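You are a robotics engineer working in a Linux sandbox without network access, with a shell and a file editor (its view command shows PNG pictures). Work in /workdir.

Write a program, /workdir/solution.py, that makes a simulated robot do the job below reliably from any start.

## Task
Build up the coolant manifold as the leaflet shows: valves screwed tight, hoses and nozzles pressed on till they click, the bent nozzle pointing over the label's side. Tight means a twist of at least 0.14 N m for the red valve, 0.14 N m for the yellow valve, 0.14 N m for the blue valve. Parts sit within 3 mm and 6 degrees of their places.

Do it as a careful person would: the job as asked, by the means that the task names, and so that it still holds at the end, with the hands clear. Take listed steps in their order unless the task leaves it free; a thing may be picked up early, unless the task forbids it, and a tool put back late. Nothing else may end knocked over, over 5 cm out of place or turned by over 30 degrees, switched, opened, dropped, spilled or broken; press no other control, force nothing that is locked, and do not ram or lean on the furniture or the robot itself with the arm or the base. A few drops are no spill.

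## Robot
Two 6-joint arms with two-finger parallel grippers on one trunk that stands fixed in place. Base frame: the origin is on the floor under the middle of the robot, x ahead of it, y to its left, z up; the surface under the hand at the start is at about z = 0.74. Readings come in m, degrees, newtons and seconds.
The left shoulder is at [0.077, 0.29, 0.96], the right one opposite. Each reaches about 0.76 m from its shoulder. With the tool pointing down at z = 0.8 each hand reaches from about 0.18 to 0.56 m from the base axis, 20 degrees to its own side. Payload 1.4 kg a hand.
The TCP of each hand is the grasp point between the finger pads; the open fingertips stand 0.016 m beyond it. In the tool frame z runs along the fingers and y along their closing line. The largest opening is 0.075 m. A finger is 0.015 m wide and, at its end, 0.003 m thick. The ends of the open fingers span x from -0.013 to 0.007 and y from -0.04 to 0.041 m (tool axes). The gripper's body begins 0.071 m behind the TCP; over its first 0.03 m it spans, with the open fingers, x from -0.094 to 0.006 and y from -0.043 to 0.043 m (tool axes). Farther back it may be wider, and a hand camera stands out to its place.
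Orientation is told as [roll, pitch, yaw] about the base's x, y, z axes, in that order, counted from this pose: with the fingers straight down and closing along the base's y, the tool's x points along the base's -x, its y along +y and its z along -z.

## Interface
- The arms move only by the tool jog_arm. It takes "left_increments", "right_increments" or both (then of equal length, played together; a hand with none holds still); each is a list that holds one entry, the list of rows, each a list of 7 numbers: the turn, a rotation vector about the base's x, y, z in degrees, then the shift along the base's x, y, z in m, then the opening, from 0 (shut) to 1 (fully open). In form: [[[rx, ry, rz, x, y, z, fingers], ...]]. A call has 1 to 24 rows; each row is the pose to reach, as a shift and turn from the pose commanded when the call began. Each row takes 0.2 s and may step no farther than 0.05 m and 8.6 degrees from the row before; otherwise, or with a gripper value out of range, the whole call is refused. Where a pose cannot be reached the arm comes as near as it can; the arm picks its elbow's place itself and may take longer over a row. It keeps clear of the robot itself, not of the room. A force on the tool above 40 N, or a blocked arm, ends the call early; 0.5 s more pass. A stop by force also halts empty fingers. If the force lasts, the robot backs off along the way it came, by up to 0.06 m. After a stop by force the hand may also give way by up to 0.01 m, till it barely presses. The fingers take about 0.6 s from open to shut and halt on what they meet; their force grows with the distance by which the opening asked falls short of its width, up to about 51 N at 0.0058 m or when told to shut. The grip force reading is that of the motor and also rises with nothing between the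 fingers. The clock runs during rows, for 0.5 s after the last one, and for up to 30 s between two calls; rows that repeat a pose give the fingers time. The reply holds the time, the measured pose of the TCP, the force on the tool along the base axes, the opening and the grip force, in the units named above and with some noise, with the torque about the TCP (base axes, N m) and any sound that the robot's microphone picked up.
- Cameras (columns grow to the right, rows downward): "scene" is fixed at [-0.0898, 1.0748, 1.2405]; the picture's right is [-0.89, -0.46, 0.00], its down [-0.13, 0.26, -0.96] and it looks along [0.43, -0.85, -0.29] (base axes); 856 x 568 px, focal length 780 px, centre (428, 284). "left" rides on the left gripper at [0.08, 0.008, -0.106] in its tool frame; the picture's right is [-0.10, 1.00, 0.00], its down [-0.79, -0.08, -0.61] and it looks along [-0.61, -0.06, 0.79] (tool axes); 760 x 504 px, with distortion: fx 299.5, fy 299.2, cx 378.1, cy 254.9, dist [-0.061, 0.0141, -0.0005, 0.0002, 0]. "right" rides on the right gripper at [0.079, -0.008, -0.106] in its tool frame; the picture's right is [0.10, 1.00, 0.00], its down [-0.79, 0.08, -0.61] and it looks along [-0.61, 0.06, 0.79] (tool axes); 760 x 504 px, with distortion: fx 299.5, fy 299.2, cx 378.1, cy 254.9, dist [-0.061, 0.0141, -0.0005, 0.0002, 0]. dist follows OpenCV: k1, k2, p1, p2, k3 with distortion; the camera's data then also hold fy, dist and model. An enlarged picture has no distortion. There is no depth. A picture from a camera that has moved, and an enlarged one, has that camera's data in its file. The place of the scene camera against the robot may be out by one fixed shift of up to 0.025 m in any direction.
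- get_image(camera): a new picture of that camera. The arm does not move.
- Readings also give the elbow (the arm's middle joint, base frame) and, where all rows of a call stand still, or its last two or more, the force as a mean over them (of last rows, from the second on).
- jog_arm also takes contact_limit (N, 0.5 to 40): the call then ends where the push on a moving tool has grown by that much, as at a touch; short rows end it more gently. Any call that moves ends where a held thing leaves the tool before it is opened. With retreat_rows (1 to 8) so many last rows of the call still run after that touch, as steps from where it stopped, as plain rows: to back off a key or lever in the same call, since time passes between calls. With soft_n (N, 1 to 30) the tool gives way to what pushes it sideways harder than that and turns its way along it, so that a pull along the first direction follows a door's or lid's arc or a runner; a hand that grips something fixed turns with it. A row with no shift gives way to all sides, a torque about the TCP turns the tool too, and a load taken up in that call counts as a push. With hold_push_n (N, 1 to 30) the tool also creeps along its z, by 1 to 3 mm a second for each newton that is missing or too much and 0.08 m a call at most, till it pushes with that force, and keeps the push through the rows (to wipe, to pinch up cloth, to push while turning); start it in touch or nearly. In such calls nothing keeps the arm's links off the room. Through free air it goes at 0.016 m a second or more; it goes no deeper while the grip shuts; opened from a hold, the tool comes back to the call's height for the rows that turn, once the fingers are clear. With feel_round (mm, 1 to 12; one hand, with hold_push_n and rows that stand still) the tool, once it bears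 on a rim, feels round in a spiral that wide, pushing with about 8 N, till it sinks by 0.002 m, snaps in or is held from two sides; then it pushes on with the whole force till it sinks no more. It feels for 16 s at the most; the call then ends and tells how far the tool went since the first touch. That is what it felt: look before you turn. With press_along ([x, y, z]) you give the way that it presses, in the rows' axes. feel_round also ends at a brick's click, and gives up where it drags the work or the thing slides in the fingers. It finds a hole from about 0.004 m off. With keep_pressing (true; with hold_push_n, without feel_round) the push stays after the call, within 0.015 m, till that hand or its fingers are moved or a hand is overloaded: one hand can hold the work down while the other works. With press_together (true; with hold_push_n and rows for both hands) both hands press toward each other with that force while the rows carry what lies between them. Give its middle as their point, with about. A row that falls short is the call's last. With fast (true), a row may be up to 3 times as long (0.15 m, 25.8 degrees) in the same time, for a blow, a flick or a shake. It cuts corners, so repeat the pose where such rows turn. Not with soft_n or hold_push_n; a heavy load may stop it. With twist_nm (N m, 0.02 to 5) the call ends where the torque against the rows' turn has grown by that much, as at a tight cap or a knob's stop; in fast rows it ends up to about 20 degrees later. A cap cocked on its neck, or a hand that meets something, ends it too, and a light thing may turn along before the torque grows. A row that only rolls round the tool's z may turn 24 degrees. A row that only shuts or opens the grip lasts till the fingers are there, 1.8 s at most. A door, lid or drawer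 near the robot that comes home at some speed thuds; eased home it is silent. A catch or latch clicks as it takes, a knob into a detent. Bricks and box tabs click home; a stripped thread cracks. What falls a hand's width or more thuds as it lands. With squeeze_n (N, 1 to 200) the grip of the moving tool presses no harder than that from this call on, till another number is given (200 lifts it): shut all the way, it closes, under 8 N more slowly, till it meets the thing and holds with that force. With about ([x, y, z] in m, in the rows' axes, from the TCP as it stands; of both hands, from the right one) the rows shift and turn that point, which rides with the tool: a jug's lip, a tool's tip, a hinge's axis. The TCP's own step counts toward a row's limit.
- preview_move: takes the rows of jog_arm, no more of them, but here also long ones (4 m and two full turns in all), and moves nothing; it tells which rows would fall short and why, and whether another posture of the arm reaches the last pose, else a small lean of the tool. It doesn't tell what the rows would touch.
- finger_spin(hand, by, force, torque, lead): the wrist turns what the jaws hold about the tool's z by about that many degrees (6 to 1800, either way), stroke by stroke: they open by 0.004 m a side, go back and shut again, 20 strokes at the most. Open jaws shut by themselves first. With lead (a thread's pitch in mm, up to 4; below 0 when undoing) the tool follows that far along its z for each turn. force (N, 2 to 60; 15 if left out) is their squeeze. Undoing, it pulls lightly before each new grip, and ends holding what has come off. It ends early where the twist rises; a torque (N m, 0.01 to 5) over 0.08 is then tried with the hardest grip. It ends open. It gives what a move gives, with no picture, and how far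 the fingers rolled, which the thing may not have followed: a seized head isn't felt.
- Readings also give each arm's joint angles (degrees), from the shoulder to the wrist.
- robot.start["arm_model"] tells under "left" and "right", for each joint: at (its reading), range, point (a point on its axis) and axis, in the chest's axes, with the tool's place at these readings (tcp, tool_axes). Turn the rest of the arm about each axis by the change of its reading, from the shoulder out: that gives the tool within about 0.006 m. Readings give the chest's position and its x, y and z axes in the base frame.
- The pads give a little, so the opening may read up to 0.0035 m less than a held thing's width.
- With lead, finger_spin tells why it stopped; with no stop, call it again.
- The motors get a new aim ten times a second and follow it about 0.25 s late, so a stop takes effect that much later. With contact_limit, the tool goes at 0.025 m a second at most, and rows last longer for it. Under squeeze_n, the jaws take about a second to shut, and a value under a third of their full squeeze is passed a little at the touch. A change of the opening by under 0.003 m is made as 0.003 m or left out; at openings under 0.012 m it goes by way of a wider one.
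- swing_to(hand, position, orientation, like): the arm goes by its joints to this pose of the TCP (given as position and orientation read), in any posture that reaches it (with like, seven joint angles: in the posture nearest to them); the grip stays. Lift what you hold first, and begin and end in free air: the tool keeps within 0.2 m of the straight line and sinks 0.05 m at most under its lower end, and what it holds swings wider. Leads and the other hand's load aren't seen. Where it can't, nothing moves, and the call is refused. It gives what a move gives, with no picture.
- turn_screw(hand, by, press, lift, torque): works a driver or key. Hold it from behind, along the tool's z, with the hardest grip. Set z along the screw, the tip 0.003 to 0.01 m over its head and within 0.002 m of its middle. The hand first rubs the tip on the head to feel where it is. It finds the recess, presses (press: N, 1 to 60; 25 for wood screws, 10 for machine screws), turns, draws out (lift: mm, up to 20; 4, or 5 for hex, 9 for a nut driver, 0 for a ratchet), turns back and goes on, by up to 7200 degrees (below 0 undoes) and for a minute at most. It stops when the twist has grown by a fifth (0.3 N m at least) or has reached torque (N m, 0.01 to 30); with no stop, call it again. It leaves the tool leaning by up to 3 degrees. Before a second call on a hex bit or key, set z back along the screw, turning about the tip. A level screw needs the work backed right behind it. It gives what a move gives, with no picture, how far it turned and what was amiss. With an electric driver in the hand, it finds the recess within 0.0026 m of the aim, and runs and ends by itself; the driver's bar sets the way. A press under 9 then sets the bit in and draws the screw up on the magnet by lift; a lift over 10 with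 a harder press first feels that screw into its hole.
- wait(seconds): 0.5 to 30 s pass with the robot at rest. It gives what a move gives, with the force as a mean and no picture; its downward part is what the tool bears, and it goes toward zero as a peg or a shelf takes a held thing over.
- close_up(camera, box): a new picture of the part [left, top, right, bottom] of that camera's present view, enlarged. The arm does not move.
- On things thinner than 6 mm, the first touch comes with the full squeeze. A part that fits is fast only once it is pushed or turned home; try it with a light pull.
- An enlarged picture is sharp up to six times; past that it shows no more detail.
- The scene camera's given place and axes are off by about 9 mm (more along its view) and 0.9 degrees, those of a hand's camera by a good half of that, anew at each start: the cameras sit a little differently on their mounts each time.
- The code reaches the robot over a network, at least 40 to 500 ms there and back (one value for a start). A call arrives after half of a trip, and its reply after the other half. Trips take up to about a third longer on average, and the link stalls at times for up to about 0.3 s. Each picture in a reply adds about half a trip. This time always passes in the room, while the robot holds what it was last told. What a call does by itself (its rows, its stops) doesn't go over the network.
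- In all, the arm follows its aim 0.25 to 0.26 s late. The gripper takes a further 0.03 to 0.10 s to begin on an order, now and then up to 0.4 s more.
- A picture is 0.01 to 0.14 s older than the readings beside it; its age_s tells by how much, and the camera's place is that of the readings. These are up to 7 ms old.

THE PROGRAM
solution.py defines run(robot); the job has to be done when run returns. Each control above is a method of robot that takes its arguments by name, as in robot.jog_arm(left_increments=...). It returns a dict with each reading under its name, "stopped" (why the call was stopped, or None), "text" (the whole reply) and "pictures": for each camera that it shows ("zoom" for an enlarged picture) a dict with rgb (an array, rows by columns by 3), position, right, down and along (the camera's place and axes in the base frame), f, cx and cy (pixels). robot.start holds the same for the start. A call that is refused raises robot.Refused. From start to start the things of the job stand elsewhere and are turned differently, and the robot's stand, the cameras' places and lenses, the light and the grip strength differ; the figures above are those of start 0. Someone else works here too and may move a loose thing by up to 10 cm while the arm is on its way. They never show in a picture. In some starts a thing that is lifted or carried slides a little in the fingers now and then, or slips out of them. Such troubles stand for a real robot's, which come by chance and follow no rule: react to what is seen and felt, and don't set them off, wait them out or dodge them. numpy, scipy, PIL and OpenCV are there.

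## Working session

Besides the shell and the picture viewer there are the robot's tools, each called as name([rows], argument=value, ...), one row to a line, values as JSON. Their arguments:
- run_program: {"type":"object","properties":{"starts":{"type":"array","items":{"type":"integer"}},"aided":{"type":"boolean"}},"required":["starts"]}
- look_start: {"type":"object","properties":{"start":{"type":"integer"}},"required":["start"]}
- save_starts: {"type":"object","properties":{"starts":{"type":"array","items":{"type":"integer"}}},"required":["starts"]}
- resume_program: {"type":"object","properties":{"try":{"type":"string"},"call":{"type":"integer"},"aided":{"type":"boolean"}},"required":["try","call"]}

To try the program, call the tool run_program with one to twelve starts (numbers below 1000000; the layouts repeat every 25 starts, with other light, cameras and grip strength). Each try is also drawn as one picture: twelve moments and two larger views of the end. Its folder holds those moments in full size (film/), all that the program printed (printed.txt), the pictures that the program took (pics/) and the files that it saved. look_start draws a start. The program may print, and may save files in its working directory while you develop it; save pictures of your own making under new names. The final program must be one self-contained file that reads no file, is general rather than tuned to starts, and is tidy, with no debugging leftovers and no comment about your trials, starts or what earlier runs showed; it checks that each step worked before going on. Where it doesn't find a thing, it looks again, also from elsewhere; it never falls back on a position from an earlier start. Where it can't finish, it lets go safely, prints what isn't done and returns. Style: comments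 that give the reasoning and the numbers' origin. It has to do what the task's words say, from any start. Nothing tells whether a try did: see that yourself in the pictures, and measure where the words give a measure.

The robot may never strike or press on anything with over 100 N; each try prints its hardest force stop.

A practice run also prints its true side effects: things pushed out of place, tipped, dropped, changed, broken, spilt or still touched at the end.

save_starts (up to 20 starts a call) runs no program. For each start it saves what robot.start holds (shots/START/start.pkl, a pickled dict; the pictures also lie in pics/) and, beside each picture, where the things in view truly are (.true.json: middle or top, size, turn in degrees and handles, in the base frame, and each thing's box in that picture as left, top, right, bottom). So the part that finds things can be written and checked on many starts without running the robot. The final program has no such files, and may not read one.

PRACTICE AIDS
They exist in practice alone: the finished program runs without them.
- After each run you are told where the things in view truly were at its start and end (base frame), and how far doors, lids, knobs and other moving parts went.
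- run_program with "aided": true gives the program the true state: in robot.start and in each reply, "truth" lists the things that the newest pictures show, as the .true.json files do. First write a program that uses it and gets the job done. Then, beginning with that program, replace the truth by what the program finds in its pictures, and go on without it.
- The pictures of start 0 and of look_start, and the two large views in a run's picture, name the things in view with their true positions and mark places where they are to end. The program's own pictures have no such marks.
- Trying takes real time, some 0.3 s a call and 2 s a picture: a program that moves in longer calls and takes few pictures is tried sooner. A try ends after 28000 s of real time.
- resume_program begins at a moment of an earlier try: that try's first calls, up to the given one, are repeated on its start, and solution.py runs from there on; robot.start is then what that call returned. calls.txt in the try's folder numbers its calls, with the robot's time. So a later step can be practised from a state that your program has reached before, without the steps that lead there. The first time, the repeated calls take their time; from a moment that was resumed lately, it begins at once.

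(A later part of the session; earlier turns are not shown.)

View /tmp/m.png

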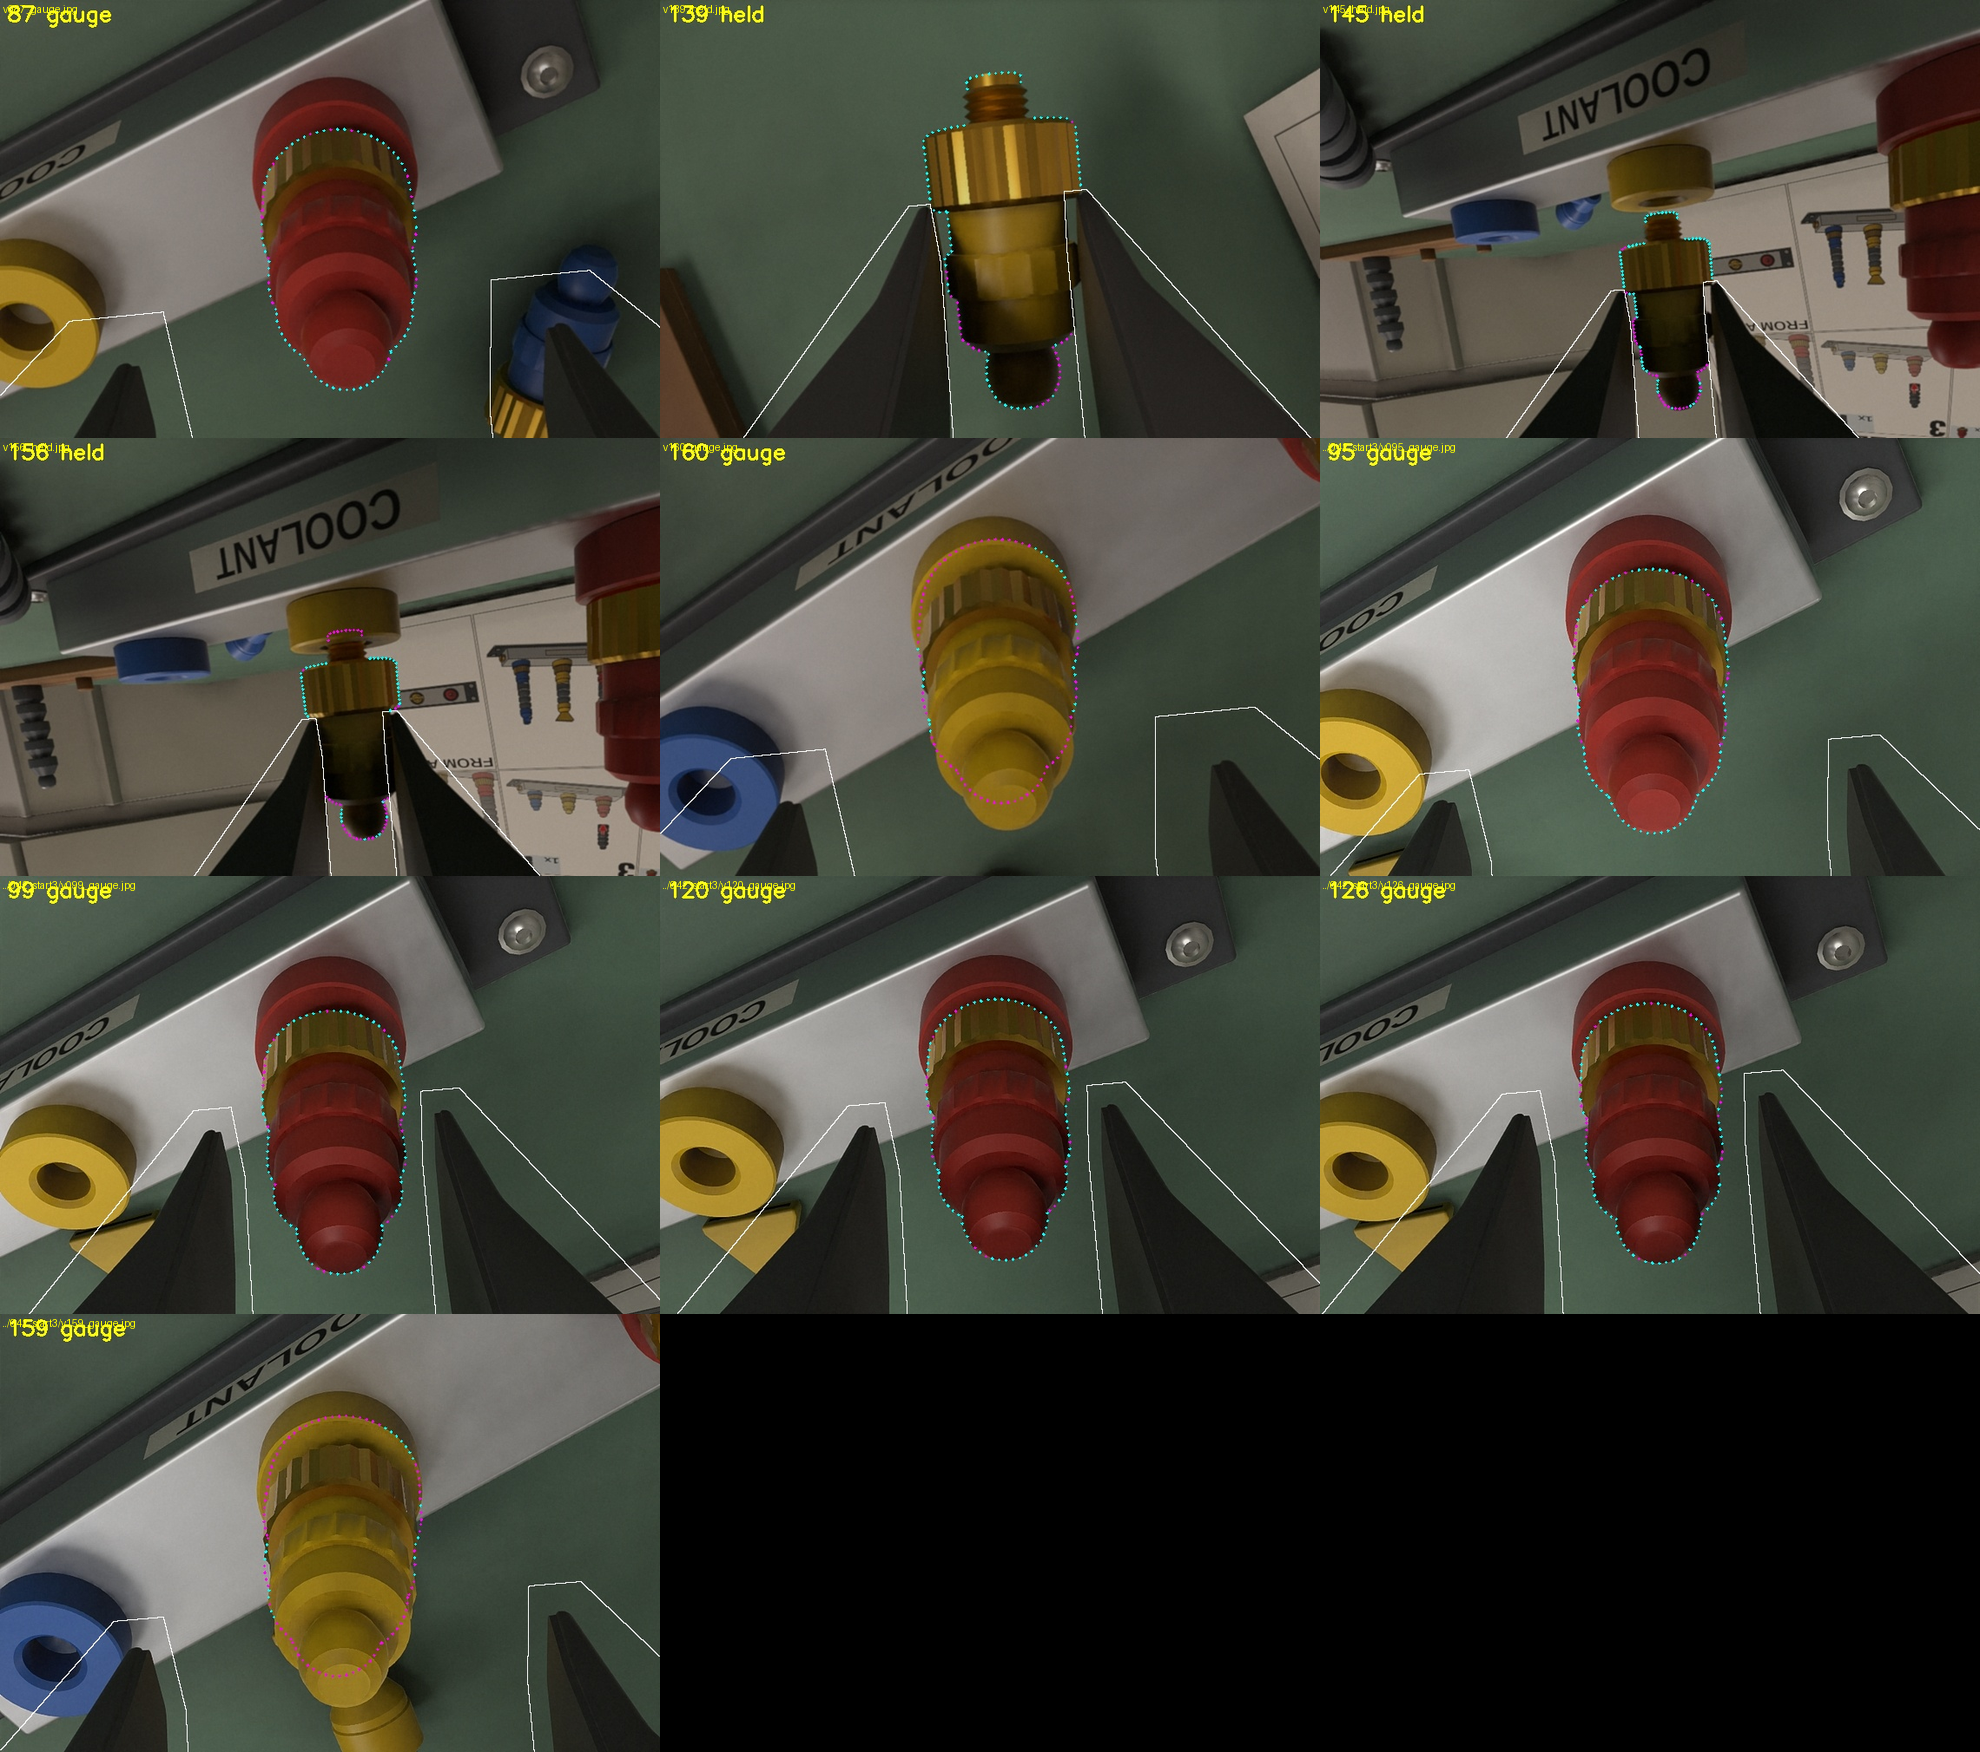

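```bash
cd /workdir; for s in 3 5 11; do echo "== $s"; grep -v "seat 0\|seat 1\|no hand\|None None" runs/042_start$s/out.txt | awk '/gauge failed/{exit} {print}' | grep -v "down\| at [0-9]" | cut -c1-150; done
```

```text
== 3
[47 70s] early fan nozzle 0.6509999999999999 10.101607603872399
[50 102s] sight fan nozzle False [0.74 0.92 0.46] [-0.6  1.  -3.9] tilt 103 z 744.4
[50 102s] TROUBLE the fan nozzle is not where it was
[50 102s] next red valve None 0.5
[52 105s] doubt [0.75 0.68 0.92]
[52 105s] sight red valve True [0.75 0.68 0.92] [ 1.3 -0.4 -0.4] tilt 95 z 750.9
[52 105s] pick red valve left cost 0.8 gap 0.036 slant 0 lean 50 q [-15.  24. 155. -42.  15.  16.]
[59 115s]   shut 0.0206 0.022 [-0.2  0.5  0.2] [0.3 0.7 1. ]
[60 118s] lay red valve [270.   200.   753.32] heading 90 q [  3.  22. 150.  12.  49.  95.]
[64 125s]   laid [2.7 0.2 0.1] [-1.2 -0.5  1.3]
[66 128s] next red valve 10.9 0.5
[70 141s] sight red valve True [0.78 0.9  1.  ] [17.9  1.4  1.1] tilt 97 z 754.7
[72 143s] sight red valve True [0.79 0.92 1.  ] [-0.6 -1.   0.3] tilt 97 z 755.0
[72 143s] pick red valve left cost 10.3 gap 0.036 slant -12 lean 65 q [  9.  25. 161. -17.  32. -89.]
[78 152s]   shut 0.0206 0.022 [ 2.3  0.1 -0.4] [-0.5  0.4  1.8]
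[80 154s] held red valve 0.98 [-6.3 -7.5 -0.   2.5 -0.7  0.3] gap 0.0206
[80 154s] put red valve [2.91] [350.]
[83 160s] held red valve 0.83 [-1.9  3.9 -0.   0.4 -0.2  0.1] gap 0.0206
[86 163s] held red valve 0.78 [-3.2 -2.8 -0.   0.  -0.  -0. ] gap 0.0206
[91 169s] held red valve 0.65 [-3.5  2.   0.   0.1 -0.1 -0.1] gap 0.0206
[91 169s]   in? [ 0.54 -0.24  6.72]
[92 171s] screw red valve left 5.0 90.0 -130.0
[95 176s] gauge [0.76 0.77] [ 0.7 -0.2  4.1] tilt 1.2 turn -9.5
[99 181s] gauge [0.81 0.78] [ 1.1 -0.4  3.3] tilt 1.1 turn -9.6
[102 196s]   stroke 30 0.02 0.01 0.0209 [ 1.7 -1.3 -0.7] 
[107 214s]   stroke 30 None 0.04 0.0209 [ 1.4 -1.3  0.4] 
[112 232s]   stroke 30 None 0.05 0.0209 [ 3.4 -1.6  0.4] 
[117 250s]   stroke 30 None 0.04 0.0212 [ 2.8 -1.2  0. ] 
[120 255s] gauge [0.85 0.77] [ 0.9 -0.5 -0.5] tilt 1.2 turn -9.7
[123 269s]   stroke 30 0.04 0.29 0.0212 [ 2.1 -3.8 -0.3] 
[126 275s] gauge [0.78 0.77] [ 0.9 -0.5 -1.5] tilt 1.3 turn -9.8
[129 287s]   sweep stopped stopped in row 7 (left hand): the held thing left the tool; the commanded pose is now the measured one
[129 287s]   stroke 37 0.23 -0.03 0.0 [0.7 0.6 0.9] 
[131 290s] next yellow valve 3.8 0.5
[133 294s] sight yellow valve True [0.85 0.98 1.  ] [-1.5  3.9  0.3] tilt 96 z 752.4
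[133 294s] pick yellow valve left cost 5.6 gap 0.036 slant -6 lean 60 q [-23.  29. 156. -10. -36. 110.]
[139 303s]   shut 0.0261 0.022 [ 1.6 -0.2  0.1] [-0.7 -0.3  0.4]
[141 306s] held yellow valve 0.92 [-2.1  2.   0.   0.7 -0.2  3.3] gap 0.0261
[141 306s] put yellow valve [1.17] [340.]
[146 316s] held yellow valve 0.7 [ 2.1 10.7 -0.   0.9 -0.2 -0.2] gap 0.0261
[150 320s] held yellow valve 0.6 [ 2.4  9.5 -0.  -0.3 -0.  -0.1] gap 0.0261
[155 326s] held yellow valve 0.56 [-2.1  4.5  0.  -0.2 -0.1 -0.2] gap 0.0261
[155 326s]   in? [0.15 0.2  6.  ]
[156 327s] screw yellow valve left 5.0 80.0 -140.0
== 5
[47 76s] early jet nozzle 0.705 7.425389774187861
[49 101s] sight jet nozzle True [0.8  0.98 1.  ] [ 2.7  2.5 -0.9] tilt 106 z 746.4
[49 101s] pick jet nozzle right cost 1.0 gap 0.036 slant 0 lean 115 q [12. 65. 57. 52.  7. 48.]
[55 111s]   shut 0.021 0.022 [0.5 1.4 1.9] [-1.5 -0.9  1. ]
[56 114s] lay jet nozzle [ 360.   -280.    748.46] heading 105 q [   3.   27.  128.   26.  -11. -103.]
[60 123s]   laid [-3.1  0.4  1.6] [-1.6  0.4  8.2]
[62 126s] next red valve None 0.5
[65 136s] sight red valve True [0.79 0.93 1.  ] [ 1.9 -1.6 -0.5] tilt 97 z 752.1
[65 136s] pick red valve left cost 0.8 gap 0.036 slant 0 lean 95 q [-37.  60.  68.  55.   0.  -2.]
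[72 147s]   shut 0.0207 0.022 [ 2.6 -1.2 -0.9] [-1.7  1.7  0.4]
[73 150s] lay red valve [300.    40.   753.32] heading 60 q [-38.  35. 115.  30.   3. -98.]
[77 158s]   laid [-2.3  1.2  0.5] [-0.9  1.6  4.3]
[79 161s] next red valve 2.8 0.5
[81 164s] sight red valve True [0.79 0.95 1.  ] [ 3.5  2.4 -0.3] tilt 97 z 753.5
[81 164s] pick red valve left cost 6.8 gap 0.036 slant 0 lean 65 q [-24.  43. 116.  24.  32. -85.]
[86 172s]   shut 0.0207 0.022 [ 0.4 -1.4 -0.5] [0.6 0.7 1.3]
[88 175s] held red valve 0.99 [ 0.5  2.5  0.   0.1 -0.1 -2.1] gap 0.0207
[88 175s] put red valve [1.14] [330.]
[89 179s] TROUBLE the red valve is not in the fingers
[93 184s] found red valve [442.5   66.72 752.04] [ 82.45  42.44 -76.58] [  0.58   0.93 421.93]
[93 184s] next red valve None 0.5
[96 194s] sight red valve True [0.81 0.81 1.  ] [ 0.1 -2.5 -0.3] tilt 97 z 751.8
[96 194s] pick red valve right cost 2.0 gap 0.036 slant -6 lean 60 q [ 40.  49.  94.   3. -18. -36.]
[103 205s]   shut 0.0207 0.022 [ 0.8  3.1 -0.2] [-1.  -0.4  1.6]
[104 208s] lay red valve [300.    80.   753.47] heading -135 q [ 56.  37. 122. -17.  -1.  13.]
[108 215s]   laid [6.5 6.1 6.4] [0.8 0.6 0.9]
[110 218s] next red valve 8.3 0.5
[114 229s] sight red valve True [0.79 0.94 1.  ] [ 3.7  4.3 -5.1] tilt 97 z 755.2
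[114 229s] pick red valve left cost 8.7 gap 0.036 slant -12 lean 65 q [-61.  51.  99.  52. -27.  70.]
[120 239s]   shut 0.0207 0.022 [ 0.3 -0.3 -0.9] [-1.1 -0.1  2.3]
[122 241s] held red valve 0.63 [ 1.7 -6.1 -0.   0.6 -0.   0.5] gap 0.0207
[122 241s] put red valve [0.93] [320.]
[126 249s] held red valve 0.87 [ 0.8 -2.5  0.   0.8 -0.1  0.2] gap 0.0207
[130 254s] held red valve 0.87 [ 1.8 -1.5 -0.   0.2 -0.1  0. ] gap 0.0207
[135 260s] held red valve 0.66 [  8.3 -25.9   0.    0.8   0.2  -0.5] gap 0.0207
[135 260s]   in? [-0.32  0.11  5.79]
[136 262s] screw red valve right 10.0 125.0 -55.0
[140 273s] gauge [0.79 0.78] [ 1.  -0.6  3.9] tilt 1.1 turn -40.6
[144 278s] gauge [0.77 0.73] [ 0.7 -0.4  4.2] tilt 1.2 turn -40.7
[147 293s]   sweep stopped stopped in row 12 (right hand): the held thing left the tool; the commanded pose is now the measured one
[147 293s]   stroke 30 0.07 -0.05 0.0 [-0.1 -0.3 -0.3] 
[151 308s]   stroke 30 None 0.09 0.021 [ 0.1 -0.8  0.2] 
[156 325s]   stroke 30 None 0.07 0.021 [-3.2 -1.8 -0.1] 
[161 342s]   stroke 30 None 0.06 0.021 [-3.2 -2.4  0.2] 
[166 358s]   stroke 30 None 0.05 0.021 [1.9 0.3 2.9] 
[171 375s]   stroke 30 None 0.04 0.021 [-3.5 -1.9  0. ] 
[174 380s] gauge [0.86 0.8 ] [ 0.4  0.4 -0.4] tilt 1.3 turn -41.2
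[177 393s]   stroke 30 0.3 0.39 0.0207 [-1.4 -1.2  1. ] 
[179 396s] next yellow valve 25.3 0.5
[182 405s] sight yellow valve True [0.82 0.93 1.  ] [-0.5 -0.7 -0.7] tilt 97 z 751.4
[182 405s] pick yellow valve left cost 0.7 gap 0.036 slant 0 lean 100 q [-25.  43. 102.  38.  -2.  36.]
[189 417s]   shut 0.0266 0.022 [12.  -6.1 -2.1] [ 1.  -1.3  0.7]
[190 419s] lay yellow valve [360.   160.   754.07] heading -120 q [-16.  35. 115.  31.   2. -75.]
[192 425s]   laid [ 0.5 -1.2 -0.1] [ 0.6 -0.4  0.2]
[194 428s] next yellow valve 3.1 0.5
[197 436s] sight yellow valve True [0.86 0.97 1.  ] [ 4.9 -7.3 -1.4] tilt 96 z 752.6
[197 436s] pick yellow valve left cost 4.2 gap 0.036 slant 0 lean 60 q [-49.  46. 112.  31. -35.  75.]
[204 447s]   shut 0.0207 0.022 [ 7.3 -6.4 -0.1] [ 0.3 -0.5  1.3]
[206 449s] held yellow valve 0.91 [-0.6  6.6  0.   1.  -0.1  0.7] gap 0.0207
[206 449s] put yellow valve [0.9] [330.]
[210 457s] held yellow valve 0.85 [-0.7  1.7 -0.   0.6 -0.1  0.1] gap 0.0207
[214 462s] held yellow valve 0.81 [ 0.4  1.7  0.   0.2 -0.1  0. ] gap 0.0207
[221 472s] held yellow valve 0.56 [ 1.4 32.3  0.  -0.2  0.  -0.2] gap 0.0207
[221 472s]   in? [ 1.61 -1.14  4.79]
[222 474s] screw yellow valve right 5.0 140.0 -80.0
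== 11
[47 67s] next red valve None 0.5
[50 98s] doubt [0.65 0.67 1.  ]
[50 98s] sight red valve True [0.69 0.7  1.  ] [ 3.7 -3.3 -1.9] tilt 98 z 750.1
[50 98s] pick red valve left cost 0.8 gap 0.036 slant 0 lean 145 q [ -9.  28. 154. -49.  -6.  -6.]
[57 109s]   shut 0.026 0.022 [-0.4  0.  -0.3] [-0.6 -0.1  1.6]
[58 111s] lay red valve [330.   240.   753.32] heading -90 q [  9.  31. 133.  26.  48. 103.]
[62 120s]   laid [ 1.3 -0.6 -0.1] [-0.5 -1.5  0.2]
[64 122s] next red valve 2.4 0.5
[66 126s] sight red valve True [0.79 0.95 1.  ] [2.7 1.7 2. ] tilt 96 z 755.2
[66 126s] pick red valve left cost 2.6 gap 0.036 slant 0 lean 60 q [-37.  47. 112.  44. -29.  50.]
[72 135s]   shut 0.0207 0.022 [-0.6  0.2 -1.1] [0.2 0.3 3.1]
[74 137s] held red valve 0.68 [ 7.3  9.2 -0.   0.5  0.3  0.2] gap 0.0207
[74 137s] put red valve [0.1] [320.]
[78 144s] held red valve 0.79 [ 3.2  3.3 -0.   0.7  0.1  0.2] gap 0.0207
[80 146s] held red valve 0.83 [ 7.1  3.5 -0.   0.5  0.1 -0.1] gap 0.0207
[85 151s] held red valve 0.63 [-5.2 13.2 -0.  -0.9 -0.3 -0. ] gap 0.0207
[85 151s]   in? [ 0.53 -1.42  6.59]
[86 152s] screw red valve right 5.0 140.0 -80.0
[90 162s] gauge [0.69 0.76] [ 0.8 -0.3  4.3] tilt 0.9 turn -40.3
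[94 167s] gauge [0.81 0.71] [ 0.7 -0.4  3.8] tilt 1.3 turn -40.2
[98 183s]   stroke 30 0.06 0.02 0.0212 [ 4.   1.2 -0.4] 
[103 200s]   stroke 30 None 0.03 0.0212 [4.5 1.1 1.3] 
[108 219s]   stroke 30 None 0.03 0.0212 [ 1.7  1.1 -0.5] 
[113 237s]   stroke 30 None 0.06 0.0212 [2.1 1.6 0. ] 
[116 242s] gauge [0.79 0.78] [0.3 0.2 0.2] tilt 1.5 turn -40.7
[119 256s]   stroke 30 0.01 0.27 0.0212 [5.1 0.9 1.2] 
[122 261s] gauge [0.8  0.81] [ 0.7  0.5 -1.7] tilt 2.0 turn -40.7
[125 275s]   stroke 37 0.33 0.35 0.0214 [ 3.9 -0.2  1. ] 
[127 278s] next yellow valve None 0.5
[130 286s] sight yellow valve True [0.81 0.8  1.  ] [ 4.9  0.9 -4. ] tilt 98 z 748.5
[130 286s] pick yellow valve left cost 1.1 gap 0.036 slant 0 lean 125 q [-23.  57.  75.  21.  -2.  -4.]
[136 294s]   shut 0.026 0.022 [ 0.5  0.  -0.1] [-1.3  0.5  3.1]
[137 296s] lay yellow valve [330.    80.   753.32] heading -135 q [-33.  37. 111.  38.  27. 104.]
[141 305s]   laid [ 0.2 -0.1  2.5] [-0.4  0.1  7.1]
[143 309s] next yellow valve 4.0 0.5
[145 312s] sight yellow valve True [0.82 0.89 1.  ] [ 3.3  4.1 -0.2] tilt 96 z 755.6
[145 312s] pick yellow valve left cost 4.2 gap 0.036 slant -6 lean 60 q [-61.  51. 101.  45. -32.  70.]
[149 318s]   shut 0.0207 0.022 [ 0.5  0.1 -1.3] [-0.4 -0.5  3.8]
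[151 320s] held yellow valve 0.7 [ 6.2 23.   0.   1.6 -0.1  0.7] gap 0.0207
[151 320s] put yellow valve [1.32] [340.]
[155 328s] held yellow valve 0.74 [ -1.6 -17.9  -0.    0.4   0.    0.4] gap 0.0207
[159 332s] held yellow valve 0.62 [ 3.9  0.8  0.   0.2  0.  -0.1] gap 0.0207
[162 336s]   nudged 2 [ 0.95 -2.49  7.23] [ 2.2 -1.8  1.1] 
[163 338s]   nudged 5 [ 0.81 -2.64  7.03] [ 0.6 -1.2  4. ] 
[164 338s] held yellow valve 0.5 [-1.2 12.8  0.  -0.3 -0.2 -0.1] gap 0.0207
[164 338s]   in? [ 0.77 -1.18  6.73]
[165 340s] screw yellow valve right 5.0 135.0 -90.0
```

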